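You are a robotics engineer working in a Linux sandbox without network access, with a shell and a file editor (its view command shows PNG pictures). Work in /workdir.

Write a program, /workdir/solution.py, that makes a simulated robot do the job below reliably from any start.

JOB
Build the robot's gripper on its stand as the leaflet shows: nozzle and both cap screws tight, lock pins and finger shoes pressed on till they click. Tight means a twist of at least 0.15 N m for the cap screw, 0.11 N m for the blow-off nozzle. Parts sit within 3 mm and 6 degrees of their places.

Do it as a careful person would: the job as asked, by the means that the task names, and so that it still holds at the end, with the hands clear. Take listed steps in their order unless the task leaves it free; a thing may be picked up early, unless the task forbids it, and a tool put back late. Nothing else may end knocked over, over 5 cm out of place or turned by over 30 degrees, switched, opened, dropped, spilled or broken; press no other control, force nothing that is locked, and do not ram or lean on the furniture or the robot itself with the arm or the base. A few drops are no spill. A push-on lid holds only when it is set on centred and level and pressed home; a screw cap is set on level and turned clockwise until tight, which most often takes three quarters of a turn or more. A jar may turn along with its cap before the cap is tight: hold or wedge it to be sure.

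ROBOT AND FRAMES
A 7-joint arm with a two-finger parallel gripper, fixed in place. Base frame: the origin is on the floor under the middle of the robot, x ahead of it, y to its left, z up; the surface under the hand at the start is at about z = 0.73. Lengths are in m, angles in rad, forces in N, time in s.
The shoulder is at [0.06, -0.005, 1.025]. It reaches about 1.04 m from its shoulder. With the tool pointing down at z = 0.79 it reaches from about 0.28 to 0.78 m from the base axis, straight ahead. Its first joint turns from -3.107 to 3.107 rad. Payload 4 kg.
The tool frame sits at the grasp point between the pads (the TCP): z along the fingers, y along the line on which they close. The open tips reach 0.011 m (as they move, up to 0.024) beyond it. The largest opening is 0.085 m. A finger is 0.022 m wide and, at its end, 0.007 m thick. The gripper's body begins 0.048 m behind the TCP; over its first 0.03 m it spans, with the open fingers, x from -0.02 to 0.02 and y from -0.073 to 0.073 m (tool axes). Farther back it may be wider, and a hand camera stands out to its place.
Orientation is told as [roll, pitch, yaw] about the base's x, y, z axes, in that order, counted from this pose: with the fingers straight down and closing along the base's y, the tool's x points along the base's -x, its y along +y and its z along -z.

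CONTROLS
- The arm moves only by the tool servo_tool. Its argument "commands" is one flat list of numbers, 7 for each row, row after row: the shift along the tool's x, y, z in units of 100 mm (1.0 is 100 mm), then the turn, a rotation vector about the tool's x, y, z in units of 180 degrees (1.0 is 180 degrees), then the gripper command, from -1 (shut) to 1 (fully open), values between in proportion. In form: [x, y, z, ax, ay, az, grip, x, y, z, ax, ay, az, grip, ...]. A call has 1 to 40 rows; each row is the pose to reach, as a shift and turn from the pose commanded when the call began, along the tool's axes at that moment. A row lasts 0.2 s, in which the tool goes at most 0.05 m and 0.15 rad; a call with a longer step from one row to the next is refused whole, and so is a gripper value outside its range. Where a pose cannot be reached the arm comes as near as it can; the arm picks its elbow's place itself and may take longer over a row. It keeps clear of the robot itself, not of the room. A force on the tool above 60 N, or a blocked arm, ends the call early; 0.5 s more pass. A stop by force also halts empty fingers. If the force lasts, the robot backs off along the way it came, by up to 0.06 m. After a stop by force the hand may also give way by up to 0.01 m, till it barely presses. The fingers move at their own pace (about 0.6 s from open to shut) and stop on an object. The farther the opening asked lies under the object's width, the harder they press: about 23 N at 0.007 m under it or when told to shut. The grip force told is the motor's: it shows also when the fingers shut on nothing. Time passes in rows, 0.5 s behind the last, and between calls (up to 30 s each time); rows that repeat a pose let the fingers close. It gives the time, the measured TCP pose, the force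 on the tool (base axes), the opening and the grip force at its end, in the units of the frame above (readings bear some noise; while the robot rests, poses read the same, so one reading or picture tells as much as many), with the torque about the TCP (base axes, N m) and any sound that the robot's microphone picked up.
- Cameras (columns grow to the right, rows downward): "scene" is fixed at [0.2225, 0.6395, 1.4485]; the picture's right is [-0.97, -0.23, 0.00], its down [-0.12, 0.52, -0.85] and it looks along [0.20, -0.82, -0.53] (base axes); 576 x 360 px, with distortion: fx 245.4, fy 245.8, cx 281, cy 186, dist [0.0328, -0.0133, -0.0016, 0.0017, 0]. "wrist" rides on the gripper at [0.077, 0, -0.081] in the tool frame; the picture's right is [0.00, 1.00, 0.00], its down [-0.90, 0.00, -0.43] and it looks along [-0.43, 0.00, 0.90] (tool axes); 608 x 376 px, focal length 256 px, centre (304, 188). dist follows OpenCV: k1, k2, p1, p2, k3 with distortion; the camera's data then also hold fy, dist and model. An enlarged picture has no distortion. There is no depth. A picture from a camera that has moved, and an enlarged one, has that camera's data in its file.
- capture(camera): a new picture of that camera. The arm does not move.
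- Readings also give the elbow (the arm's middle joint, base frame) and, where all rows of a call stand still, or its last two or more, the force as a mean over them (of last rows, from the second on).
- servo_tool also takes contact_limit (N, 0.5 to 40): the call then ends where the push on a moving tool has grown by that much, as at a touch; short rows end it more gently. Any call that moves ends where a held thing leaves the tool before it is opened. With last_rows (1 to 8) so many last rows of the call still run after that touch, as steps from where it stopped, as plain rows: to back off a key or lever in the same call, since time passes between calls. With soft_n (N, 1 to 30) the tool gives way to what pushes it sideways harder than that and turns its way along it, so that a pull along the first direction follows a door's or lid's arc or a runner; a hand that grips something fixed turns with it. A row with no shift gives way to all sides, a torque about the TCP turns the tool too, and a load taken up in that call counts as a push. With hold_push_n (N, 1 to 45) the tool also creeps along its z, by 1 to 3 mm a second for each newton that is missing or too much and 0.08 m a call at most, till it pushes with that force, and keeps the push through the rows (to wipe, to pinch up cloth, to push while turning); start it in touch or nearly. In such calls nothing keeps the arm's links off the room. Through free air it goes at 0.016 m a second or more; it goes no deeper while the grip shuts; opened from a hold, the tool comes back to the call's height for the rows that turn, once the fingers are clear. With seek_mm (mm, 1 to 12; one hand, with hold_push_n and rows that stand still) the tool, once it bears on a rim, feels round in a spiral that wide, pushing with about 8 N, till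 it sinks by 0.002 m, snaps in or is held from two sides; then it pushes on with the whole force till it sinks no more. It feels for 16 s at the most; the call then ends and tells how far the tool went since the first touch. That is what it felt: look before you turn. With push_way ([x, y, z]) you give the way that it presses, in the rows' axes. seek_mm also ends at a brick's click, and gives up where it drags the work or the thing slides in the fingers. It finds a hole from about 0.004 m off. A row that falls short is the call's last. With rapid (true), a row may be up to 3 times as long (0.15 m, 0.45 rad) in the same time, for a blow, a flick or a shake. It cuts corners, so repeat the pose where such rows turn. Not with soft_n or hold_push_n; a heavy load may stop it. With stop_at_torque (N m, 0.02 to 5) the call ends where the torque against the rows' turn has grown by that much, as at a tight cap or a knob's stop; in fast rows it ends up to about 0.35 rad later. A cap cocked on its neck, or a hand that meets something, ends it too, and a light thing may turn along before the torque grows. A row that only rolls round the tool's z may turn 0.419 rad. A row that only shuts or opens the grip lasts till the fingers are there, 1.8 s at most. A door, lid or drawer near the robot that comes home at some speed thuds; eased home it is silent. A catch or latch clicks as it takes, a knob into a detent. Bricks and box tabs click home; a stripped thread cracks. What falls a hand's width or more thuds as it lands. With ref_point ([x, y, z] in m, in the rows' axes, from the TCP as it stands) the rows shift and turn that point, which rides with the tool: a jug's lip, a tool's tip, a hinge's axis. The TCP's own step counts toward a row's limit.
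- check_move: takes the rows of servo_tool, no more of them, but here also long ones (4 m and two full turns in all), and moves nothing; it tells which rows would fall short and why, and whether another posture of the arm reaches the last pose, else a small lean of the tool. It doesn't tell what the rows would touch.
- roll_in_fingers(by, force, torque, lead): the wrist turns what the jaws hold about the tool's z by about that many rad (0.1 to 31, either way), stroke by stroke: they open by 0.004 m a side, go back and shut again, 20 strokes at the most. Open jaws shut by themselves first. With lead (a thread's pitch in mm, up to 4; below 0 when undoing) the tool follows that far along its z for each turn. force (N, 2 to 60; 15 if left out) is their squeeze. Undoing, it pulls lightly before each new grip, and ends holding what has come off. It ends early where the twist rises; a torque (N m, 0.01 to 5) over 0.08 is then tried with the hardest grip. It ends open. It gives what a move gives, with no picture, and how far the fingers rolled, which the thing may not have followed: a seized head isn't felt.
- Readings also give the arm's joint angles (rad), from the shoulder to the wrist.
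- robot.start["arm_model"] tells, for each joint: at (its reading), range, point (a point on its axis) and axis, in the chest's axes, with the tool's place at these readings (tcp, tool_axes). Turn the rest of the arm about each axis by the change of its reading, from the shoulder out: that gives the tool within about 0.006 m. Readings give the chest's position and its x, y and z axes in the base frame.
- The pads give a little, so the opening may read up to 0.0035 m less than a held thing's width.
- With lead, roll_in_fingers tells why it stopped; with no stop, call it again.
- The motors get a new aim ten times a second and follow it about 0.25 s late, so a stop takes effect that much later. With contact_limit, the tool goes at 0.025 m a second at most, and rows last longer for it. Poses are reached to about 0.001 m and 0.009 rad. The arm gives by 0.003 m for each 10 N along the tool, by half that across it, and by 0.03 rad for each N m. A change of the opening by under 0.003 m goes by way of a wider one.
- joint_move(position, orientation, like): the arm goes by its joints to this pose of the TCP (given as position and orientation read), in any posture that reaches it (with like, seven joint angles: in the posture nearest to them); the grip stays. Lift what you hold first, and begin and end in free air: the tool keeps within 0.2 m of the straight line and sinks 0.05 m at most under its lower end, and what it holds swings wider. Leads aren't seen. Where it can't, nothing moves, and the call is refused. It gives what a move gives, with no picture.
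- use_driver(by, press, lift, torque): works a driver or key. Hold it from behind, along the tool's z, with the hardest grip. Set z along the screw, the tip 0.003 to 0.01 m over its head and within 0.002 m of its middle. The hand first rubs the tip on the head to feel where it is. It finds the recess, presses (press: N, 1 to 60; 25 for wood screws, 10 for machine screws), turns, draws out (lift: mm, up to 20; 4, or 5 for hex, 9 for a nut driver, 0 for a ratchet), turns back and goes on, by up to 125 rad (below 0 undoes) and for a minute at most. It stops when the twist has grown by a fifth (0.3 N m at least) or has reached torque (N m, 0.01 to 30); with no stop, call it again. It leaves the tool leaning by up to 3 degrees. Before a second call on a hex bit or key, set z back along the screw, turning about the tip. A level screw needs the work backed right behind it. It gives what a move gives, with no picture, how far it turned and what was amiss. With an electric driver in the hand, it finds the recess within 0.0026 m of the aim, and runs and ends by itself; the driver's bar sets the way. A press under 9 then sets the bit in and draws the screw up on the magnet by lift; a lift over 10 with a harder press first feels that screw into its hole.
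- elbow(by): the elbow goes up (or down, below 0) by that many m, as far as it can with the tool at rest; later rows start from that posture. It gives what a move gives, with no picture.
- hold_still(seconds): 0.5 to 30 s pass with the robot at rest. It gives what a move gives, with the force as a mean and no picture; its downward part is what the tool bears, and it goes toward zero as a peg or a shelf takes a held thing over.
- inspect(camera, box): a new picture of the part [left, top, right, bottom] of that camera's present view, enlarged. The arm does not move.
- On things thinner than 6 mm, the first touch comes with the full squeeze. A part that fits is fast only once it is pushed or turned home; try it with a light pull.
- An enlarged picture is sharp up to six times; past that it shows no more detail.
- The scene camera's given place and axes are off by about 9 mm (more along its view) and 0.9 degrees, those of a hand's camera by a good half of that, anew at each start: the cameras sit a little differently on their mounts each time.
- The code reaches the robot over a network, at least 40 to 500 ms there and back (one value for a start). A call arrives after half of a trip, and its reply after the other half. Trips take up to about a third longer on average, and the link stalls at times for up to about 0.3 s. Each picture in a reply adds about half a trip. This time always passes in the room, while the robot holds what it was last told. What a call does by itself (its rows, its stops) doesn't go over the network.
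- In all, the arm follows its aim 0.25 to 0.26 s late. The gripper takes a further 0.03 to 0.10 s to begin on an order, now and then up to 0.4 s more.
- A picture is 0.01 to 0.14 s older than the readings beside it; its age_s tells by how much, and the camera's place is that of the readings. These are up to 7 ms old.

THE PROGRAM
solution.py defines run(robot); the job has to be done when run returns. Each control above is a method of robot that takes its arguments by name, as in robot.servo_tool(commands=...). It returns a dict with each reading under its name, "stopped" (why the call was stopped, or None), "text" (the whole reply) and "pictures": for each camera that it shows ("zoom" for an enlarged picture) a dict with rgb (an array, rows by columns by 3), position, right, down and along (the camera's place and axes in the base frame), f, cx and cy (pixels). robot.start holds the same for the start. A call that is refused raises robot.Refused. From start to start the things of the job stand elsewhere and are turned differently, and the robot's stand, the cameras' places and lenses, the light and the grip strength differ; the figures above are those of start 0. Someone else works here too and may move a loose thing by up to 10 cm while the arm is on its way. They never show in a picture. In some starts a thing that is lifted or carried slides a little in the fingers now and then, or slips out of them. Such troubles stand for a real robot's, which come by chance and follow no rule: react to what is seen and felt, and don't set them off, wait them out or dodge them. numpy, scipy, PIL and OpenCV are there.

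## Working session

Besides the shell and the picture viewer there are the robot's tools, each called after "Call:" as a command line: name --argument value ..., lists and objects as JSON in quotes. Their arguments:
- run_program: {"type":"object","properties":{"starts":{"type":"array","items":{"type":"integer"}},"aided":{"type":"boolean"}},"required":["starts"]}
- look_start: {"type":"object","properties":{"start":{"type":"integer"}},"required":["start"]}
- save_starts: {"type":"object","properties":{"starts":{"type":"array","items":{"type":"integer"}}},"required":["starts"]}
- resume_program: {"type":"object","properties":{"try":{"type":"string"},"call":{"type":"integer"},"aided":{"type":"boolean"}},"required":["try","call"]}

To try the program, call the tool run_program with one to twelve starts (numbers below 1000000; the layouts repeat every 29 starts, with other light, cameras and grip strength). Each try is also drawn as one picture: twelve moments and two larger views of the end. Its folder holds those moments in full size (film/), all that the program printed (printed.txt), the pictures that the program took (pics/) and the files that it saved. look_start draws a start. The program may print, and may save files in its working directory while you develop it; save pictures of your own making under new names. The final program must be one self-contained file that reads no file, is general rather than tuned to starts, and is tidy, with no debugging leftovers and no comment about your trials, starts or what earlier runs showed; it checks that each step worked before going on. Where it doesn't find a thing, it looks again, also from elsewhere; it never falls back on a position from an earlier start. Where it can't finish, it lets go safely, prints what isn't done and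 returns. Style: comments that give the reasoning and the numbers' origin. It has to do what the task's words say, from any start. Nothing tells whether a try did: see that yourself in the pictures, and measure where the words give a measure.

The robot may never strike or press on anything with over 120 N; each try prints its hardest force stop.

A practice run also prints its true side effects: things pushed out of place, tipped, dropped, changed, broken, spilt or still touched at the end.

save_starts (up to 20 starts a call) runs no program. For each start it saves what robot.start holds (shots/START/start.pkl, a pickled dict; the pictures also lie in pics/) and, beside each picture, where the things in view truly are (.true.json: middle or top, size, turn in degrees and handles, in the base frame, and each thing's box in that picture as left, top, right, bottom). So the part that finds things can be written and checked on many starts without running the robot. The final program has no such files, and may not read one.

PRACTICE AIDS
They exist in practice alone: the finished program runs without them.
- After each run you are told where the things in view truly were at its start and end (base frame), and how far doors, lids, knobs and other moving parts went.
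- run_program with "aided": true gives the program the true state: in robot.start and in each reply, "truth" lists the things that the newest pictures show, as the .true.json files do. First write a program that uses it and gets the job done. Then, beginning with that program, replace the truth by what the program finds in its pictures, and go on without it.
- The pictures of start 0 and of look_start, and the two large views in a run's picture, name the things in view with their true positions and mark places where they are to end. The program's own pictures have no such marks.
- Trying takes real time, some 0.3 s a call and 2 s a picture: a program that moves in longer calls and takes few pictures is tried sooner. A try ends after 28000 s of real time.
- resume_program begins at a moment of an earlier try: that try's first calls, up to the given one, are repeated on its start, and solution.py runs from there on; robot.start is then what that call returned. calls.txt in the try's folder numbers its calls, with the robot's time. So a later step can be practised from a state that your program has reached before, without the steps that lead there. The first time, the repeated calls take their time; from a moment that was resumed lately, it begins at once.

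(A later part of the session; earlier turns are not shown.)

```bash
cd /workdir; cat src/f_hand.py
```

```text
# ---------------------------------------------------------------- looking and handling

PARTS = {PLATE: 1, BODY: 1, NOZZLE: 1, SHOE: 2, SENSOR: 2, PIN: 2, FINGER: 2, SCREW: 2, DOWEL: 2}


class Held(Thing):
    """A part in the fingers, with its pose in the tool's frame."""

    def __init__(self, part, pose, centre, width, opening):
        super().__init__(part.shape, pose)
        self.part, self.centre, self.width, self.opening = part, centre, width, opening

    @property
    def grips(self):
        return Grips(self.centre, [inv(self.pose)], [self.width], [0.0])


def alike(pose, thing):
    """The key looks the same turned by half a turn; of the two poses, the one nearer to the thing's."""
    return pose @ turn(z=PI) if thing.shape is KEY and pose[:3, 0] @ thing.pose[:3, 0] < 0 else pose


class Eyes:
    """Finds the things with the wrist camera and keeps their places."""

    def __init__(self, robot):
        self.robot, self.arm = robot, Arm(robot)
        self.lens = robot.start["pictures"]["wrist"]
        self.camera = None
        self.things = []        # all that stands somewhere
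        self.loose = []         # the parts among them that are still to be mounted
        self.held = None
        self.lost = None        # a part that has fallen or been moved, and is not yet found
        self.random = np.random.default_rng(0)

    def others(self, thing):
        return [t for t in self.things if t is not thing]

    def forget(self, part):
        self.things, self.loose = self.others(part), [t for t in self.loose if t is not part]

    def go(self, T, opening=None):
        """Takes the tool through the air to T."""
        arm = self.arm
        for _ in range(3):
            widest = arm.width if self.held else max(opening or 0, arm.width)
            poses = path(arm.aim, T, arm.joints[6], widest, self.held, self.things)
            if poses is None:
                raise Trouble("there is no free way for the hand")
            arrived = arm.follow(poses + [T, T], opening)
            self.feel()
            if arm.raise_elbow(0.45 if arrived else 0.1):
                arrived = arrived and arm.move(T, rest=2)
            if arrived:
                return
        raise Trouble(f"the arm did not get there ({arm.stopped or 'it fell short'})")

    def feel(self):
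        """Checks that what was in the hand still is."""
        if self.held and self.arm.width < self.held.opening - 4:
            part = self.lost = self.held.part
            part.pose, self.held = self.arm.pose @ self.held.pose, None
            raise Trouble(f"the {part.shape.name} has left the fingers")

    def shoot(self, points=None, margin=0.0):
        """A picture from where the camera is: all of it, or enlarged round the points."""
        if points is None:
            picture = self.robot.capture(camera="wrist")["pictures"]["wrist"]
        else:
            local = carry(inv(self.arm.pose @ Camera.MOUNT @ self.camera.error), points)
            depth, size = np.maximum(local[:, 2:], 40), np.array(self.lens["rgb"].shape[1::-1])
            pixels = (self.lens["cx"], self.lens["cy"]) + self.lens["f"] * local[:, :2] / depth
            border = max(margin * self.lens["f"] / depth.mean(), 8)
            low = np.clip(pixels.min(0) - border, 0, size - 40)
            high = np.clip(pixels.max(0) + border, low + 40, size)
            picture = self.robot.inspect(camera="wrist", box=[int(x) for x in (*low, *high)])["pictures"]["zoom"]
        self.camera = self.camera or Camera(picture["rgb"])
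        return View(picture, self.camera, self.arm.width)

    def look(self, point, points, distance, lean=(0, 0, 0), up=None, margin=0.0):
        """Goes to look at a point and gives the view in a list, which is empty if there is no way to."""
        up = unit((point - SHOULDER) * (1, 1, 0)) if up is None else up
        for T in view_poses(point, distance, np.array(lean), up):
            if clearance(Thing(hand_shape(WIDEST, WIDEST), T), self.things) >= 25:
                self.go(T, WIDEST)
                return [self.shoot(points, margin)]
        return []

    def explore(self):
        """Finds the stand, the camera's error, and all the other things."""
        self.things, self.loose = [], []
        for azimuth in (-0.3, 0.4, -1.0, 1.1):
            outward = np.array([np.cos(azimuth), np.sin(azimuth), 0])
            T = next(view_poses(SHOULDER * (1, 1, 0) + BENCH * UP + 600 * outward, 520, np.zeros(3), outward))
            if not self.camera:
                self.arm.unfold(T)
            self.go(T, WIDEST)
            found = search(STAND, [self.shoot()], [], 1)
            if found and found[0].belief > 0.4:
                break
        else:
            raise Trouble("the stand is not to be seen")
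        self.stand = found[0]
        self.things.append(self.stand)
        views = self.calibrate()
        self.things.append(find_leaflet(views, self.stand, self.things))
        self.tray, self.key, self.holder = (self.find(shape, views) for shape in (TRAY, KEY, HOLDER))
        self.key_home = frame(self.key.pose[:3, 0], UP, carry(self.holder.pose, (0, 0, 34 - KEY_DEPTH)))
        # A part that stays hidden might be built over, so there are further looks from other places.
        for again in range(3):
            missing = {shape: count - sum(t.shape is shape for t in self.loose) for shape, count in PARTS.items()}
            if again and any(missing.values()):
                views = self.survey(vary=True)
            for shape, count in missing.items():
                self.loose += self.discover(shape, views, count)

    def calibrate(self):
        """Finds how the camera sits on its mount, from views of the stand that differ in all ways.

        Only views with the stand off their middle tell the camera's roll from the stand's turn, so
        a wide view and those of a survey count too. All of them are returned, the wide one first.
        """
        X, Y = self.stand.pose[:3, 0], self.stand.pose[:3, 1]
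        close, offsets, leeway = [], [], (20, 20, 5, 0.002, 0.002, 1)
        for distance, lean, up in ((340, 0.6 * Y, Y), (260, 0.35 * X, Y + 2 * X), (420, 0 * X, Y + 2 * X),
                                   (300, 0 * X, Y), (260, -0.35 * X, Y - 2 * X), (280, -0.35 * Y, Y)):
            for view in self.look(self.stand.middle, carry(self.stand.pose, STAND.corners), distance, lean, up, 18):
                close.append(view)
                offsets.append((view.hand.pose - self.arm.pose)[:3, 3])
        fit(self.stand, close, [], 14, leeway, calibrate=True)
        views = self.look(carry(self.stand.pose, (0, 190, 0)), None, 520, up=Y) + self.survey()
        if [fit(self.stand, close + views, [], reach, leeway, calibrate=True) for reach in (5, 2)][-1] < SURE:
            raise Trouble("the views of the stand do not agree")
        # The tool's readings, the camera's places and the bench's height differ by a millimetre or so.
        rise = (BENCH - self.stand.pose[2, 3]) * UP
        self.stand.pose = frame(self.stand.pose[:3, 0], UP, self.stand.pose[:3, 3] + rise)
        self.camera.rise += rise[2]
        self.arm.rebase(np.mean(offsets, axis=0) + rise)
        return views + close

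    def survey(self, spots=None, vary=False):
        """Views from above of these spots, or of all the bench round the stand; each overlaps the next by half."""
        if spots is None:
            spots = carry(self.stand.pose, [(x, y, 0) for row, y in enumerate((250, 90, -70, -230))
                                            for x in (-360, -160, 40, 240, 440)[::(-1) ** row]])
        field = np.array([(-210, -125, 0), (210, -125, 0), (210, 125, 0), (-210, 125, 0)]) @ self.stand.pose[:3, :3].T
        offset, lean = self.random.uniform(-1, 1, (2, 3)) * ((70, 70, 0), (0.3, 0.3, 0)) * vary
        return [view for spot in spots + offset
                for view in self.look(spot, spot + field, 440 - 50 * vary, lean, self.stand.pose[:3, 1])]

    def discover(self, shape, views, wanted, near=None):
        """Up to so many new things of a shape. Doubtful ones count only after a close look."""
        def allowed(point):
            # The job's things lie within half a metre of the stand, unless they have been moved or dropped.
            return any(np.linalg.norm((point - centre)[:2]) < radius
                       for centre, radius in ((self.stand.pose[:3, 3], 520), (near, 200)) if centre is not None)

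        kept = []
        for thing in search(shape, views, self.things, wanted, allowed)[:wanted + 3] if wanted else ():
            if len(kept) < wanted and all(np.linalg.norm(t.middle - thing.middle) > shape.radius / 2 for t in kept):
                others = list(self.things)
                self.things.append(thing)
                resting_pose = supported(thing, others)
                if thing.belief > SURE and thing.upright and gap(resting_pose, thing.pose)[0] < 4:
                    thing.pose = resting_pose
                    kept.append(thing)
                # A part that seems to float is a pattern on some other thing.
                elif self.examine(thing) and (shape not in PARTS or clearance(thing, others, 4) < 4 or thing.belief > 0.65):
                    kept.append(thing)
                else:
                    self.forget(thing)
        return kept

    def find(self, shape, views=(), near=None):
        """A new thing of a shape: from these views, else round the point near, else anywhere."""
        found = self.discover(shape, views, 1)
        if not found and near is not None:
            spots = near * (1, 1, 0) + BENCH * UP + np.outer((-60, 0, 60), self.stand.pose[:3, 1] + self.stand.pose[:3, 0])
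            found = self.discover(shape, self.survey(spots), 1, near)
        found = found or self.discover(shape, self.survey(vary=True), 1, near)
        if not found:
            raise Trouble(f"the {shape.name} is not to be seen")
        return found[0]

    def close_views(self, thing, choice=0):
        """A view of the thing from above, and one from the side from which the least of it is hidden (choice 1: the other)."""
        middle, corners = thing.middle, carry(thing.pose, thing.shape.corners)
        distance, outward = 170 + 1.2 * thing.shape.radius, unit((middle - SHOULDER) * (1, 1, 0))
        points = thing.skin()[::7]

        def hidden(lean):
            eye = middle - unit(lean - UP) * distance
            return np.mean(cast(self.others(thing), eye, unit(points - eye))[0] < np.linalg.norm(points - eye, axis=1))

        side = sorted((0.55 * np.cross(UP, outward) * s + 0.15 * outward for s in (1, -1)), key=hidden)[choice]
        return [view for lean in (0 * side, side) for view in self.look(middle, corners, distance, lean, margin=16)]

    def measure(self, thing, views, others, rise=4.0):
        """Fits a thing that is about where it was thought to be, and up to rise higher or lower; it may lean."""
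        axis = thing.pose[:3, abs(thing.pose[2, :3]).argmax()]
        level, middle = abs(axis[2]) > 0.99, thing.middle
        upward = axis * np.sign(axis[2])
        squared = shift(*middle) @ turn(*unit(np.cross(upward, UP)) * angle_between(upward, UP)) @ shift(*-middle) @ thing.pose
        tries = []
        for tilt, pose in ((0.002, squared), (0.1, thing.pose))[not level:]:
            trial = Thing(thing.shape, pose, thing.placed)
            score = belief(trial, views, others, 4, leeway=(20, 20, rise, tilt, tilt, 1))
            # Resting straight is exact where it holds, so a lean has to be plain to be believed.
            doubt = 0.08 + (abs(trial.pose[2, :3]).max() > np.cos(0.035))
            tries.append((score - doubt * (level and tilt == 0.1), score, trial.pose))
        _, thing.belief, thing.pose = max(tries, key=lambda t: t[0])

    def measure_at_rest(self, thing, views, others):
        """Fits a loose thing. What is under it tells its height better than the views do, unless it is propped up."""
        self.measure(thing, views, others)
        resting_thing = Thing(thing.shape, supported(thing, others), thing.placed)
        sunk = (resting_thing.pose - thing.pose)[2, 3]
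        self.measure(resting_thing, views, others, rise=0.05)
        impossible = sunk > 4 and min(t.distance(thing.skin()).min() for t in others) < -3
        if impossible or resting_thing.belief > thing.belief * (0.7 if abs(sunk) < 2.5 or (sunk > 0 and thing.upright) else 1):
            thing.pose, thing.belief = resting_thing.pose, resting_thing.belief

    def examine(self, thing):
        """Looks closely at a loose thing and puts its pose right; tells whether it is there."""
        views, others = self.close_views(thing), self.others(thing)
        self.measure_at_rest(thing, views, others)
        for rival in search(thing.shape, views, others, 1)[:1] if thing.belief < 0.6 else ():
            if np.linalg.norm(rival.middle - thing.middle) < 40:
                self.measure_at_rest(rival, views, others)
                if rival.belief > thing.belief:
                    thing.pose, thing.belief = alike(rival.pose, thing), rival.belief
        if thing.shape is SHOE and thing.belief > 0.35:
            self.find_hollow(thing, views)
        return thing.belief > 0.35

    def find_hollow(self, shoe, views):
        """Tells a shoe's foot from its top, by a look at one of them."""
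        poses = shoe.pose, shoe.pose @ shift(z=19) @ UPSIDE_DOWN
        for pose, reverse in (poses, poses[::-1]):
            foot, inward = pose[:3, 3], pose[:3, 2]
            if abs(inward[2]) < 0.5:
                views = self.look(foot, carry(pose, SHOE.corners), 200, 0.9 * inward, margin=10)
            for view in views:
                eye = view.pose[:3, 3]
                free = cast(self.others(shoe), eye, unit(foot - eye)[None])[0][0] > np.linalg.norm(foot - eye)
                if free and unit(foot - eye) @ inward > 0.3:
                    shoe.pose = pose if hollow(pose, view) else reverse
                    return


class Hands(Eyes):
    """Takes parts up and sets them down."""

    def fetch(self, part, goal=None):
        """Takes a part in hand with a grip that suits the station that goal(things) gives, or any parking place.

        Returns the station and the grip. On the way the part may be set down and gripped anew.
        """
        misses = 0
        for _ in range(10):
            if misses > 3:
                break
            if not self.examine(part):
                self.find_again(part)
            others = self.others(part)
            station = goal and goal(others)
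            # Every third miss gives a grip of another kind its chance.
            hops = misses % 3 < 2 and plan(resting(part, others), station, self)
            last = hops and len(hops) == 1
            hops = hops or rescue(part, others, station, self)
            if not hops or not self.pick(part, *hops[0][:2]):
                misses += 1
                if not hops or misses == 3:
                    self.nudge(part)
                continue
            _, grip, end = hops[0]
            if last:
                return end, grip
            self.lower(end, grip)
            self.release(end, grip)
            misses = 0
        raise Trouble(f"the {part.shape.name} could not be taken up")

    def nudge(self, part):
        """Pushes a part that cannot be gripped where it is to some other place."""
        arm, stroke = self.arm, sweep(part, self.others(part), self.random)
        if stroke:
            start, end, opening = stroke
            self.go(start @ shift(z=-HOVER), opening)
            if arm.move(start, step=4, contact_limit=4):
                arm.move(end, step=2, contact_limit=4)
                arm.move(shift(*3 * unit((start - end)[:3, 3])) @ arm.aim)
            arm.move(arm.aim @ shift(z=-HOVER), step=8, contact_limit=10)

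    def find_again(self, part):
        """Looks for a part that is no longer where it was."""
        self.lost, self.things = part, self.others(part)
        found = self.find(part.shape, near=part.middle)
        part.pose, part.placed = alike(found.pose, part), False
        self.lost, self.things = None, self.others(found) + [part]
        self.examine(part)

    def reach(self, part, station, grip):
        """Brings the open fingers round a part. Gives the pose that they will leave it in, or None."""
        arm, (pose, tool, opening) = self.arm, station.choice(grip)
        self.go(tool @ shift(z=-HOVER), opening)
        # A last look, since someone may have moved the part while the arm was on its way.
        view = self.shoot(carry(part.pose, part.shape.corners), 10)
        outline = Outline(part, view, station.things)
        if len(outline.points) > 15 and outline.agreement() < 0.15:
            return None
        arm.move(tool @ shift(z=-25), step=12, contact_limit=6)
        if arm.settle(tool @ shift(z=-20), contact_limit=6):
            if arm.follow([tool @ shift(z=-back) for back in (15, 11, 8, 6, 4, 2, 1, 0, 0, 0)], contact_limit=6):
                if gap(arm.pose, tool)[0] > 1.2:
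                    arm.aim = arm.pose
                    arm.move(tool, rest=2, contact_limit=6)
        if gap(arm.pose, tool)[0] < 3:
            return pose
        arm.move(tool @ shift(z=-HOVER), step=12)
        return None

    def pick(self, part, station, grip):
        """Grips a part and lifts it free; tells whether that worked."""
        arm, grips, opening = self.arm, station.grips, station.choice(grip)[2]
        pose = self.reach(part, station, grip)
        if pose is None:
            return False
        arm.follow([arm.aim], 0)
        if grips.width[grip] - 4 < arm.width < opening - 2:
            self.held = Held(part, self.squared(inv(arm.pose) @ pose, grips, grip), grips.centre, grips.width[grip], arm.width)
            self.things = self.others(part)
            lifted = arm.move(shift(*station.way * (station.depth + 8)) @ arm.aim, step=5, contact_limit=20)
            self.feel()
            if lifted:
                return True
        self.let_go(opening)
        return False

    @staticmethod
    def squared(seen, grips, grip):
        """A part's pose in the shut fingers: they centre and square it, and leave it three freedoms of six."""
        planned = inv(grips.poses[grip])
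        centre = carry(planned, grips.centre)
        offset = (carry(seen, grips.centre) - centre) * (1, 0, 1)
        return shift(*centre + offset) @ turn(y=rotation_vector(seen @ inv(planned))[1]) @ shift(*-centre) @ planned

    def check_hold(self):
        """Looks whether the part has slid down in the fingers, and allows for it."""
        held = self.held
        view = self.shoot(carry(self.arm.pose @ held.pose, held.shape.corners), 10)
        tool = view.hand.pose
        part = Thing(held.shape, tool @ held.pose)
        agreement = fit(part, [view], self.things, 5, (0.1, 0.1, 5, 0.003, 0.003, 0.003))
        slide = (part.pose - tool @ held.pose)[2, 3]
        # One view places a small part to some 2 mm, so less than that is no slide.
        if agreement > 0.4 and slide < -2:
            held.pose = inv(tool) @ shift(z=slide) @ tool @ held.pose

    def sight_tip(self):
        """Finds the held key's tip, which a small pivot in the fingers moves far.

        One view cannot tell its height from its place, so it first touches the tray.
        """
        arm, held, tray = self.arm, self.held, self.tray
        spots = carry(tray.pose, np.mgrid[-70:71:10, 30:51:10, 28:29].reshape(3, -1).T)
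        room = np.minimum(np.min([t.distance(spots) for t in self.others(tray)], axis=0), 40)
        spots = spots[np.argsort(np.linalg.norm(spots - tray.middle, axis=1) / 100 - room)]
        stations = (Station(KEY, shift(*spot), 0, self.things, spins=12, grips=held.grips) for spot in spots[:6])
        station = next((s for s in stations if s.suits(0)), None)
        if station is None:
            return
        pose, tool, _ = station.choice(0)
        self.go(shift(z=25) @ tool)
        arm.move(shift(z=-10) @ tool, step=1.5, contact_limit=2)
        arm.press(-UP, 2, 4)
        self.feel()
        held.pose = held.pose @ shift(z=-self.height(station))
        arm.move(shift(z=25) @ arm.aim, rest=2)
        self.feel()
        view = self.shoot((arm.pose @ held.pose)[None, :3, 3], 18)
        tip = find_tip(view.hand.pose @ held.pose, view)
        if tip is not None:         # the key has pivoted about its handle
            tip = carry(inv(view.hand.pose), tip)
            held.pose = frame(held.pose[:3, 0], carry(held.pose, HOLDS[KEY][0]) - tip, tip)

    def tap(self, part, force):
        """Pushes on a part's top with the shut fingers; tells how much higher it is than its pose has it."""
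        arm = self.arm
        station = Station(part.shape, part.pose, 0, self.others(part), usual_grips(part.shape).straight)
        tool = station.choice(best_grip(station))[1]
        tool = shift(z=part.skin()[:, 2].max() + tip_reach(0) - tool[2, 3]) @ tool
        self.go(shift(z=15) @ tool, 0)
        arm.move(shift(z=-10) @ tool, step=1.5, contact_limit=3)
        arm.press(-UP, force, 4 + force // 4)
        rise = (arm.pose - tool)[2, 3]
        arm.move(shift(z=30) @ arm.aim, step=10)
        return rise

    def height(self, station):
        """How far the held part still is from a station."""
        return ((self.arm.pose @ self.held.pose) - station.pose)[:3, 3] @ station.way

    def lower(self, station, grip):
        """Brings the held part down to a station, into its hole if it has one."""
        arm, pose, way, depth = self.arm, station.choice(grip)[0], station.way, station.depth

        def tool(height):
            return shift(*way * height) @ pose @ inv(self.held.pose)

        if self.held.shape is KEY and depth:
            self.sight_tip()
        self.go(tool(depth + 20))
        if self.held.shape is not KEY:
            self.check_hold()
        arm.move(tool(depth + 5), step=6, contact_limit=5)
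        arm.settle(tool(depth + 5), contact_limit=5)
        # Short rows keep the first touch gentle; the chamfers lead a part in from about half a mm off.
        arm.move(tool(-3), step=1.5, contact_limit=7)
        self.feel()
        entered = max(3.5, depth - 5) if depth else 6.0
        if depth and self.height(station) > entered:
            arm.press(-way, 5, 6)
        if depth and self.height(station) > entered:
            arm.press(-way, 10, 2, seek_mm=4)
        self.feel()
        if self.height(station) > entered:
            raise Trouble(f"the {self.held.shape.name} stays {self.height(station):.0f} mm above its place")
        if depth > 6 and self.height(station) > 3:
            arm.press(-way, 10, 8)

    def let_go(self, opening):
        """Opens the fingers and draws them back."""
        arm = self.arm
        if self.held:
            self.held.part.pose, self.held.part.placed = arm.pose @ self.held.pose, True
            self.things.append(self.held.part)
        self.held = None
        arm.follow([shift(z=GIVE * max(arm.force[2], 0)) @ arm.aim], opening)       # else the arm would spring forward
        arm.move(arm.aim @ shift(z=-HOVER), step=12, contact_limit=15)

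    def release(self, station, grip):
        """Lets go at a station; in a hole of the tray the part slides to the bottom."""
        part = self.held.part
        self.let_go(station.choice(grip)[2])
        if station.depth and self.tray.distance(station.pose[None, :3, 3])[0] < 0:
            part.pose = supported(Thing(part.shape, station.choice(grip)[0]), [self.tray])

    def set_down(self):
        """Parks the held part: upright if the grip allows, else on the bench as it hangs."""
        held, stand = self.held, self.stand
        hanging = self.arm.pose @ held.pose
        for stations in (parking(held.shape, self, self.things, grips=held.grips),
                         on_the_bench(held.shape, shift(*-hanging[:3, 3]) @ hanging, free_spots(held.shape, stand, self.things),
                                      self.things, spins=1, grips=held.grips)):
            for station in sorted(stations, key=lambda s: s.cost.min()):
                if station.suits(0):
                    self.lower(station, 0)
                    return self.release(station, 0)
        raise Trouble(f"there is no place to set the {held.shape.name} down")

    def free_hand(self):
        """After trouble: sets down what is held and takes the hand up, as far as that can be done."""
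        arm = self.arm
        for _ in range(3):
            try:
                arm.aim = arm.pose
                if not self.held:
                    return self.let_go(min(arm.width + 8, WIDEST))
                arm.move(shift(z=25) @ arm.aim, step=3, contact_limit=20)
                self.feel()
                return self.set_down()
            except (Trouble, self.robot.Refused):
                pass
        # With no way to a free place, the part goes straight down till it bears on something.
        arm.move(shift(z=BENCH - arm.pose[2, 3]) @ arm.pose, step=3, contact_limit=5)
        self.let_go(min(arm.width + 8, WIDEST))
```

```bash
cd /workdir; cat src/g_job.py; cat dev/t_job.py
```

```text
# ---------------------------------------------------------------- the job

# The leaflet's parts in their order: the shape, what it sits on, its pose on that, and how far it slides in.
SIDES = {"left": -1, "right": 1}
STEPS = {"plate": (PLATE, "stand", shift(z=40), 10),
         **{f"{side} dowel": (DOWEL, "plate", shift(38 * s, -11, 4), 10) for side, s in SIDES.items()},
         "body": (BODY, "plate", shift(z=14), 16),
         **{f"{side} screw": (SCREW, "body", shift(66 * s, 0, -3), 11) for side, s in SIDES.items()},
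         "nozzle": (NOZZLE, "plate", shift(97.5, 0, 9), 5),
         **{f"{side} sensor": (SENSOR, "body", shift(24 * s, -33, 10), 16) for side, s in SIDES.items()},
         **{f"{side} finger": (FINGER, "body", turn(z=PI * (s < 0)) @ shift(33, 0, 46), 7) for side, s in SIDES.items()},
         **{f"{side} pin": (PIN, f"{side} finger", shift(9, 0, -6), 18) for side in SIDES},
         **{f"{side} shoe": (SHOE, f"{side} finger", shift(-13, 0, 44), 12) for side in SIDES}}
LEAD = 1.25 / (2 * PI)      # an M8 screw sinks so many mm for each rad, 7 mm in all
BACKLASH = 0.07             # the key turns so far to either side in the socket
# The key's tip gets this far under a screw's top: in the socket, in its chamfer if the flats don't match, on its rim.
IN_SOCKET, IN_CHAMFER, ON_RIM = 4.1, 1.1, -1.1
# The chamfer leads the tip in from 1.1 mm off; these are the places to try round the likeliest one.
TRIALS = [np.zeros(3)] * 2 + [radius * np.array([np.cos(a), np.sin(a), 0]) for radius, count in ((1.4, 6), (2.8, 12))
                              for a in np.arange(count) * 2 * PI / count]


class Job(Hands):
    def __init__(self, robot):
        super().__init__(robot)
        self.parts = {}         # by the names of the steps
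        self.tight = set()      # the names of the screws that are

    def work(self):
        """The steps in their order, as (what, action)."""
        steps = [("finding the things", self.explore), ("clearing the stand", self.clear)]
        for name in STEPS:
            steps.append((f"mounting the {name}", functools.partial(self.mount, name)))
            if name == "right screw":
                steps += [("tightening the screws", self.tighten_screws), ("putting the key back", self.put_back)]
            if name == "nozzle":
                steps.append(("tightening the nozzle", self.tighten_nozzle))
        return steps

    def build(self):
        steps = self.work()
        for index, (what, action) in enumerate(steps):
            for _ in range(6):
                try:
                    if self.lost:
                        self.find_again(self.lost)
                    action()
                    break
                except (Trouble, self.robot.Refused) as trouble:
                    print(f"Trouble with {what}: {trouble}.")
                    self.free_hand()
            else:
                print("Not done: " + ", ".join(what for what, _ in steps[index:]) + ".")
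                break
        self.arm.move(shift(z=40) @ self.arm.aim, contact_limit=10)

    def clear(self):
        """Parks the parts that lie on the plate, or where the gripper will hem them in."""
        built = {"stand": self.stand}
        for name, (shape, base, pose, _) in STEPS.items():
            built[name] = Thing(shape, built[base].pose @ pose)
        gripper = list(built.values())[1:]
        for part in sorted((t for t in self.loose if t.shape is not PLATE), key=lambda t: -t.pose[2, 3]):
            lifted = [Thing(PLATE, shift(z=z) @ t.pose) for t in self.loose if t.shape is PLATE for z in (8, 22)]
            column = [Thing(part.shape, shift(z=z) @ part.pose) for z in (15, 40, 65)]
            if (clearance(Thing(part.shape, shift(z=4) @ part.pose), lifted, 1) < 0.5
                    or min(clearance(t, gripper, 12) for t in column) < 11):
                station, grip = self.fetch(part)
                self.lower(station, grip)
                self.release(station, grip)

    def next_part(self, shape):
        parts = [t for t in self.loose if t.shape is shape] or [self.find(shape)]
        part = max(parts, key=lambda t: t.belief + t.upright)
        self.loose = [t for t in self.loose if t is not part]
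        return part

    def sits(self, part):
        """Looks whether a part sits where it was put, and notes how it has used its play."""
        pose, views = part.pose, []
        # The job allows 3 mm and 6 degrees, of which some is left for the error of the look.
        # A screw that is not yet turned in may lean farther.
        slack = 1.8 if part.shape is SCREW else 1.0
        for side in (0, 1):
            seen = Thing(part.shape, pose, placed=True)
            views += self.close_views(part, side)
            self.measure(seen, views, self.others(part))
            offset = np.linalg.norm((seen.middle - part.middle) * (1, 1, 0.8))
            angle = angle_between(seen.pose[:3, 2], UP) if part.shape.spins else gap(seen.pose, pose)[1]
            if seen.belief > 0.3 and offset < 2.5 * slack and angle < 0.09 * slack:
                part.pose = frame(seen.pose[:3, 0], UP, (*seen.middle[:2], 0)) @ shift(*-part.shape.middle[:2], pose[2, 3])
                return True
        return False

    def mount(self, name):
        shape, below, pose, depth = STEPS[name]
        base = self.parts.get(below, self.stand)
        if name not in self.parts:
            self.parts[name] = self.next_part(shape)
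        elif base is not self.stand and not self.sits(base):
            # What went wrong has moved the part below too. It can be set anew while nothing else is on it.
            if not any(STEPS[other][1] == below for other in self.parts if other != name):
                self.mount(below)
        part, pose = self.parts[name], base.pose @ pose
        snaps, grips = shape in (PIN, SHOE), usual_grips(shape)
        # A push from a leaning hand would tip the part, which only a thin one in a loose hole forgives.
        allowed = grips.steep if shape.spins and not snaps else grips.straight
        station, grip = self.fetch(part, lambda things: Station(shape, pose, depth, things, allowed))
        clicks = self.arm.clicks
        self.lower(station, grip)
        if snaps and self.arm.clicks == clicks:
            self.arm.press(-UP, 22, 10)         # more would push the part through the fingers
        self.release(station, grip)
        part.pose = station.choice(grip)[0]
        if snaps and self.arm.clicks == clicks and self.tap(part, 40) > 1.2 and self.arm.clicks == clicks:
            raise Trouble(f"the {shape.name} does not click")
        if not (snaps and self.arm.clicks > clicks or self.sits(part)):
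            raise Trouble(f"the {shape.name} is not seen at its place")

    def tighten_screws(self):
        names = [f"{side} screw" for side in SIDES if f"{side} screw" not in self.tight]
        for name in names:
            screw, seat = self.parts[name], self.seat(name)
            screw.pose = shift(*seat[:2], screw.pose[2, 3])
            screw.pose = shift(z=self.tap(screw, 4)) @ screw.pose
            if not -2.5 < screw.pose[2, 3] + 26 - seat[2] < 9.5:
                self.mount(name)
                raise Trouble(f"the {name} did not stand in its thread")
            views = self.close_views(screw)
            self.measure(screw, views, self.others(screw), rise=0.05)
            if screw.belief < 0.3:
                raise Trouble(f"the {name} is not seen")
            yaw = socket_heading(screw, views[0])
            screw.pose = frame((np.cos(yaw), np.sin(yaw), 0), screw.pose[:3, 2], screw.pose[:3, 3])
        # The hand may lean a little, in the way that has the camera look down along the key; so it can swing
        # farthest, too. Held by its ends, the handle hides least of the tip.
        grips = usual_grips(KEY)
        allowed = grips.steep & (grips.poses[:, 2, 0] > -0.01) & (grips.width == 72)
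        self.fetch(self.key, lambda things: Station(KEY, shift(*self.seat(names[0]) + 8 * UP), 0, things, allowed, spins=12))
        self.sight_tip()
        for name in names:
            self.drive(self.parts[name], self.seat(name))
            self.tight.add(name)

    def seat(self, name):
        """Where the middle of a screw's top is when it is tight."""
        return carry(self.parts["body"].pose @ STEPS[name][2], (0, 0, 26 - 7))

    def key_at(self, point, yaw, rise=0.0):
        """The tool's pose that has the key upright, with its tip so far above the point."""
        return shift(*point + rise * UP) @ turn(z=yaw) @ inv(self.held.pose)

    def key_tip(self):
        return (self.arm.pose @ self.held.pose)[:3, 3]

    def key_yaw(self, near):
        return near + (heading(self.arm.pose @ self.held.pose) - near + PI) % (2 * PI) - PI

    def turn_key(self, centre, a, b, step, **options):
        """Turns the key from yaw a to b, following the thread, with centre its tip's place at yaw 0; gives the yaw reached."""
        arm = self.arm
        poses = [self.key_at(centre, yaw, yaw * LEAD) for yaw in np.linspace(a, b, 2 + int(abs(a - b) / step))]
        arm.follow(straight(arm.aim, poses[1]) + poses[2:], **options)
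        self.feel()
        return self.key_yaw((a + b) / 2)

    def key_range(self, point):
        """The first and the last yaw of a stroke at this point: five sixths of a turn and a little, if the arm can."""
        yaws = np.arange(0, 4 * PI, 0.02)
        within = np.isfinite(strain(np.array([self.key_at(point, yaw, 5) for yaw in yaws])))
        arc = max((yaws[list(run)] for fine, run in itertools.groupby(range(len(yaws)), within.__getitem__) if fine),
                  key=len, default=[0])
        if arc[-1] - arc[0] < 2:
            raise Trouble("the arm cannot swing the key")
        return min(arc[-1] - 0.03, arc[0] + 5.26), arc[0] - 0.12

    def sight_screw(self, screw, yaw):
        """Holds the key over a screw and looks where its top is now; driving shifts the plate in its play."""
        self.go(self.key_at(carry(screw.pose, (0, 0, 26)), yaw, 35))
        view, seen = self.shoot(carry(screw.pose, SCREW.corners), 8), Thing(SCREW, screw.pose)
        others = [Thing(KEY, view.hand.pose @ self.held.pose), *self.others(screw)]
        if fit(seen, [view], others, 5, (5, 5, 0.05, 0.002, 0.002, 1)) > 0.4:
            screw.pose = shift(*(seen.pose - screw.pose)[:2, 3]) @ screw.pose
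        return carry(screw.pose, (0, 0, 26))

    def drive(self, screw, seat):
        """Turns a screw tight in strokes round the key, which need not lie along the tool's axis.

        All strokes begin at about the same yaw, so the place where the key last went in is the best aim.
        """
        arm, (first, last) = self.arm, self.key_range(seat)
        start = first - (first - heading(screw.pose)) % (PI / 3)
        top = seen = self.sight_screw(screw, start)
        for _ in range(40):
            if np.linalg.norm((top - seen)[:2]) > 3.5 or not self.enter(top, start, TRIALS[:8]):
                self.sight_tip()
                if carry(self.held.pose, HOLDS[KEY][0])[2] > tip_reach(72) - 5:
                    raise Trouble("the key has slid to the finger tips")
                top = seen = self.sight_screw(screw, start)
                if not self.enter(top, start, TRIALS):
                    raise Trouble("the key does not go into the screw")
            tip, entered = self.key_tip(), self.key_yaw(start)
            socket, tight = self.stroke(tip - entered * LEAD * UP, entered, last)
            top = np.r_[tip[:2], (top[2] + tip[2] + IN_SOCKET) / 2 - (entered - socket) * LEAD]
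            screw.pose = shift(*seen[:2], top[2] - 26)
            poses = [self.key_at(top, socket, rise) for rise in (-2, 1, 4, 7, 7, 7)]
            if tight:
                arm.follow(poses + [self.key_at(top, socket, rise) for rise in (15, 25)])
                if top[2] > seat[2] + 2.5:
                    raise Trouble(f"the screw binds {top[2] - seat[2]:.0f} mm above its seat")
                return
            start = first - (first - socket) % (PI / 3)
            back = np.linspace(socket, start, 2 + int(abs(start - socket) / 0.145))[1:]
            arm.follow(poses + [self.key_at(top, yaw, 7) for yaw in back])
        raise Trouble("the screw does not come tight")

    def stroke(self, centre, yaw, last):
        """Turns the key in the socket and eases it off; gives the socket's yaw and whether the screw is tight."""
        arm, tight = self.arm, False
        # A fast stroke runs on after its stop, so that only feels for the seat. From there a slow one
        # goes on to 0.24 N m, which leaves a margin over the 0.15 asked for.
        yaw = self.turn_key(centre, yaw, last, 0.142, stop_at_torque=0.12)
        if "torque" in arm.stopped:
            eased = self.turn_key(centre, yaw, yaw + BACKLASH, 0.1)
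            yaw = self.turn_key(centre, eased, max(yaw - 0.65, last - 0.3), 0.02, stop_at_torque=0.24)
            tight = "torque" in arm.stopped
        return self.turn_key(centre, yaw, yaw + BACKLASH, 0.1), tight

    def enter(self, top, yaw, offsets):
        """Pokes round a screw's top till the key is in the socket; tells whether it is."""
        arm = self.arm

        def depth():
            return top[2] - self.key_tip()[2]

        for offset in offsets:
            arm.move(self.key_at(top + offset, yaw, 5), step=4, rest=1, contact_limit=4)
            touched = not arm.move(self.key_at(top + offset, yaw, -9), step=1.2, contact_limit=4)
            self.feel()
            if touched and (ON_RIM + IN_CHAMFER) / 2 < depth() < IN_SOCKET - 0.8:
                arm.press(-UP, 5, 4)
                if depth() < (IN_CHAMFER + IN_SOCKET) / 2:
                    # Within a sixth of a turn the flats match.
                    tip = self.key_tip()
                    arm.press(-UP, 5, [shift(*tip) @ turn(z=-angle) @ shift(*-tip) @ arm.aim
                                       for angle in np.linspace(0.07, 1.12, 16)], stop_at_torque=0.12)
            reached = depth()
            if touched and (IN_CHAMFER + IN_SOCKET) / 2 < reached < IN_SOCKET + 2.5:
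                return True
            arm.move(shift(z=7 + max(reached, 0)) @ arm.aim, step=4)
            if reached < ON_RIM - 2:        # the key has slid down in the fingers
                break
        return False

    def put_back(self):
        def home(things, **options):
            return Station(KEY, self.key_home, KEY_DEPTH, things, **options)

        station, grip = self.held and home(self.things, grips=self.held.grips), 0
        if not (station and station.suits(grip)):
            if self.held:
                self.set_down()
            station, grip = self.fetch(self.key, home)
        self.lower(station, grip)
        self.release(station, grip)
        self.key.pose = self.key_home
        if not self.examine(self.key) or gap(self.key.pose, self.key_home)[0] > 8:
            raise Trouble("the key is not seen in its holder")
        self.review()

    def review(self):
        """Looks anew at the plate and the body, which twisting shifts in their play; what they carry goes along."""
        for name, part in self.parts.items():
            _, below, pose, _ = STEPS[name]
            pose = self.parts.get(below, self.stand).pose @ pose
            part.pose = shift(z=(part.pose - pose)[2, 3]) @ pose
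            if part.shape in (PLATE, BODY):
                self.sits(part)

    def tighten_nozzle(self):
        arm, nozzle = self.arm, self.parts["nozzle"]
        station = Station(NOZZLE, nozzle.pose, 0, self.others(nozzle), usual_grips(NOZZLE).centred)
        grip = best_grip(station)
        if self.reach(nozzle, station, grip) is None:
            raise Trouble("the fingers do not get round the nozzle")
        # 0.16 N m leaves a margin over the 0.11 asked for; the thread's pitch is 1.5 mm.
        for _ in range(4):
            arm.control("roll_in_fingers", by=31, force=15, torque=0.16, lead=1.5)
            if "rose to the torque" in arm.stopped:
                break
        else:
            raise Trouble(f"the nozzle did not come tight ({arm.stopped})")
        # All the twisting has turned the plate to the end of its play; the nozzle is a handle to centre it by.
        place = self.stand.pose @ STEPS["plate"][2] @ STEPS["nozzle"][2]
        arm.follow([arm.aim], 0)
        arm.move(shift(*(place - arm.pose)[:2, 3]) @ arm.aim, step=0.5, rest=2, contact_limit=8)
        self.let_go(station.choice(grip)[2])
        nozzle.pose = shift(z=self.parts["plate"].pose[2, 3] + 3 - nozzle.pose[2, 3]) @ nozzle.pose
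        self.review()
        if not self.sits(nozzle):
            raise Trouble("the nozzle is not seen at its place")


def run(robot):
    Job(robot).build()


# ---- development only: trace of the job
import time, pickle, traceback, os
TS_ = {'plate': (15.5, 0, 7), 'body': (0, -10.5, 26), 'finger': (0, 0, 28), 'pin': (0, 0, 17.5), 'sensor': (0, 0, 21.5), 'dowel': (0, 0, 13),
       'screw': (0, 0, 13), 'nozzle': (0, 0, 41.5), 'shoe': (0, 0, 9.5), 'key': (0, 0, 62)}
SHAPES_ = {v.name: v for v in list(globals().values()) if isinstance(v, Shape)}
OPT = {}
class Pk(pickle.Pickler):
    def persistent_id(s, o):
        if isinstance(o, Shape): return o.name
        if isinstance(o, (View, Recorder)): return '-'
        if isinstance(o, type) and o in (Thing, Camera, Arm): return '*' + o.__name__
class Un(pickle.Unpickler):
    def persistent_load(s, n): return REC if n == '-' else globals()[n[1:]] if n[0] == '*' else SHAPES_[n]
def log(*a):
    TR.write(f"[{REC.n} {REC.t:.0f}s cpu{time.process_time():.0f}] " + ' '.join(str(np.round(x, 1)) if isinstance(x, (float, np.ndarray, np.floating)) else str(x) for x in a) + '\n'); TR.flush()
def vs_truth(t):
    k = t.shape.name.split()[-1]; c = [x for x in REC.truth if x['name'].split()[-1] == k]
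    if k not in TS_ or not c: return ''
    m = carry(t.pose, TS_[k]); x = min(c, key=lambda x: np.linalg.norm(np.array(x['centre']) * 1000 - m))
    dy = (np.degrees(heading(t.pose)) - x['yaw'] + 90) % 180 - 90
    return f"err {np.round(m - np.array(x['centre']) * 1000, 1)} " + ('' if t.shape.spins else f"dyaw {dy:.1f} ") + f"tilt {np.degrees(angle_between(t.pose[:3, 2], UP)):.0f}/{x['tilt']}"
def where(t): return carry(inv(JOB.stand.pose), t.middle).round(0) if hasattr(JOB, 'stand') else t.middle.round(0)
def wrap(owner, name, after, before=None):
    f = owner[name] if isinstance(owner, dict) else getattr(owner, name)
    def g(*a, **k):
        if before: before(*a, **k)
        r = f(*a, **k)
        if after: after(r, *a, **k)
        return r
    if isinstance(owner, dict): owner[name] = g
    else: setattr(owner, name, g)
def hops_text(h):
    return 'NONE' if not h else '>'.join(f"{np.degrees(angle_between(-a.choice(g)[1][:3, 2], UP)):.0f}/{np.degrees(angle_between(-b.choice(g)[1][:3, 2], UP)):.0f} w{a.grips.width[g]} o{a.choice(g)[2]}/{b.choice(g)[2]} c{a.cost[:, g].min():.1f}/{b.cost[:, g].min():.1f} at{(carry(inv(a.grips.poses[g]), a.grips.centre) - (0, 0, tip_reach(a.grips.width[g])))[::2].round()}" for a, g, b in h)
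def run(robot):
    global REC, TR, JOB
    REC, TR = Recorder(robot), open('trace.txt', 'w')
    np.set_printoptions(suppress=True)
    wrap(Eyes, 'measure', lambda r, s, t, *a, **k: log(' measure', t.shape.name, where(t), f'b{t.belief:.2f}', vs_truth(t)))
    wrap(Eyes, 'discover', lambda r, s, sh, v, w, *a: w and log(' discover', sh.name, *[f'{where(t)} b{t.belief:.2f}' for t in r]))
    wrap(globals(), 'find_leaflet', lambda r, *a: log(' leaflet', where(r), f'b{r.belief:.2f}', 'cam', JOB.camera.error[:3, 3], 'bias', JOB.arm.bias))
    wrap(globals(), 'plan', lambda r, *a: log(' plan', hops_text(r)))
    wrap(globals(), 'rescue', lambda r, *a: log(' rescue', hops_text(r)))
    wrap(globals(), 'path', lambda r, *a: r is None and log(' path NONE'))
    wrap(Hands, 'pick', lambda r, s, *a: log(' pick', r, 'width', s.arm.width))
    wrap(Hands, 'check_hold', lambda r, s: log(' hold', (s.held.pose - s.h0)[:3, 3], f'{np.degrees(gap(s.held.pose, s.h0)[1]):.1f}deg', vs_truth(Thing(s.held.shape, s.arm.pose @ s.held.pose))) if s.held else 0, lambda s: setattr(s, 'h0', s.held.pose))
    wrap(Hands, 'lower', lambda r, s, st, g, *a, **k: log(' lowered', (s.arm.pose @ s.held.pose - st.choice(g)[0])[:3, 3], 'F', s.arm.force))
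    wrap(Arm, 'press', lambda r, s, w, f, *a, **k: log(' press', f, r, 'z', (s.pose @ JOB.held.pose)[2, 3] - 730 if JOB.held else s.pose[2, 3] - 730, 'F', s.force))
    def trouble(s):
        log('!! TROUBLE', traceback.format_exc().split('\n')[-2]); OPT['n'] = OPT.get('n', 0) + 1
        if OPT['n'] >= OPT.get('troubles', 7): raise RuntimeError('too many troubles')
    wrap(Hands, 'free_hand', None, trouble)
    wrap(Hands, 'tap', lambda r, s, p, f: log(' tap', p.shape.name, f, 'rise', r, 'top', p.skin()[:, 2].max() - 730 + r))
    def key_truth():
        return [(np.round(np.array(x['centre']) * 1000, 1), x['tilt']) for x in REC.truth if x['name'].split()[-1] == 'key']
    wrap(Hands, 'sight_tip', lambda r, s: log(' tip', (s.held.pose - s.h0)[:3, 3], f'{np.degrees(gap(s.held.pose, s.h0)[1]):.1f}deg', vs_truth(Thing(KEY, s.arm.pose @ s.held.pose))), lambda s: setattr(s, 'h0', s.held.pose))
    wrap(Job, 'enter', lambda r, s, top, yaw, o: log(' entered' if r else ' NOT in', (s.arm.pose @ s.held.pose)[:3, 3] - top, 'F', s.arm.force, 'top', top[2] - 730))
    wrap(Job, 'sight_screw', lambda r, s, sc, yaw: log(' screw', (sc.pose - s.h0)[:2, 3], vs_truth(sc)), lambda s, sc, yaw: setattr(s, 'h0', sc.pose))
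    wrap(Job, 'key_range', lambda r, s, p: log(' range', np.degrees(r[0] - r[1])))
    wrap(Job, 'review', lambda r, s: log(' review', *[(carry(inv(s.stand.pose), s.parts['plate'].pose[:3, 3])[:2].round(1), round(np.degrees(heading(inv(s.stand.pose) @ s.parts['plate'].pose)), 1))]))
    wrap(Job, 'sits', lambda r, s, p: log(' sits', p.shape.name, r))
    wrap(Job, 'drive', lambda r, s, *a: log(' driven'))
    def stroke(r, s, poses, *a, **k):
        if 'stop_at_torque' in k: log('  stroke', k['stop_at_torque'], len(poses), 'yaw', np.degrees(heading(s.pose @ JOB.held.pose)), 'tq', np.round(REC.last['wrist_torque'], 2).tolist(), 'F', s.force)
        if k.get('contact_limit') == 4 and JOB.held and not r: log('  poke', carry(inv(JOB.stand.pose), JOB.key_tip()))
        if REC.t > OPT.get('cap', 2700): raise RuntimeError('time cap')
    wrap(Arm, 'follow', stroke)
    if OPT.get('loose'):
        Job.tighten_screws = Job.tighten_nozzle = Job.put_back = lambda s: None
    REC.log = log
    JOB = job = Job(REC) if not OPT.get('state') else Job.__new__(Job)
    first = 0
    if OPT.get('state'):
        first, job.__dict__ = Un(open(OPT['state'], 'rb')).load(); job.lens = job.lens or dict(rgb=np.zeros((376, 608, 3)), f=256.5, cx=304, cy=188)
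    def keep(k):
        d = dict(job.__dict__); d.pop('work'); d.pop('h0', 0); d['lens'] = dict(job.lens, rgb=np.zeros((376, 608, 0)))
        Pk(open(f'state{k:02d}_{REC.n}.pkl', 'wb')).dump((k, d))
    steps = job.work()
    def traced(k, what, action):
        def go():
            try:
                if hasattr(job, 'stand') and not job.held: keep(k)
            except Exception as e: log('keep failed', e)
            log('==', k, what); action()
        return what, go
    job.work = lambda: [traced(k, *s) for k, s in enumerate(steps) if first <= k <= OPT.get('last', 99)]
    try:
        job.build()
    except Exception:
        log(traceback.format_exc()); print(traceback.format_exc()[-400:])
    log('end'); print(f'{REC.n} calls, cpu {time.process_time():.0f}')
```

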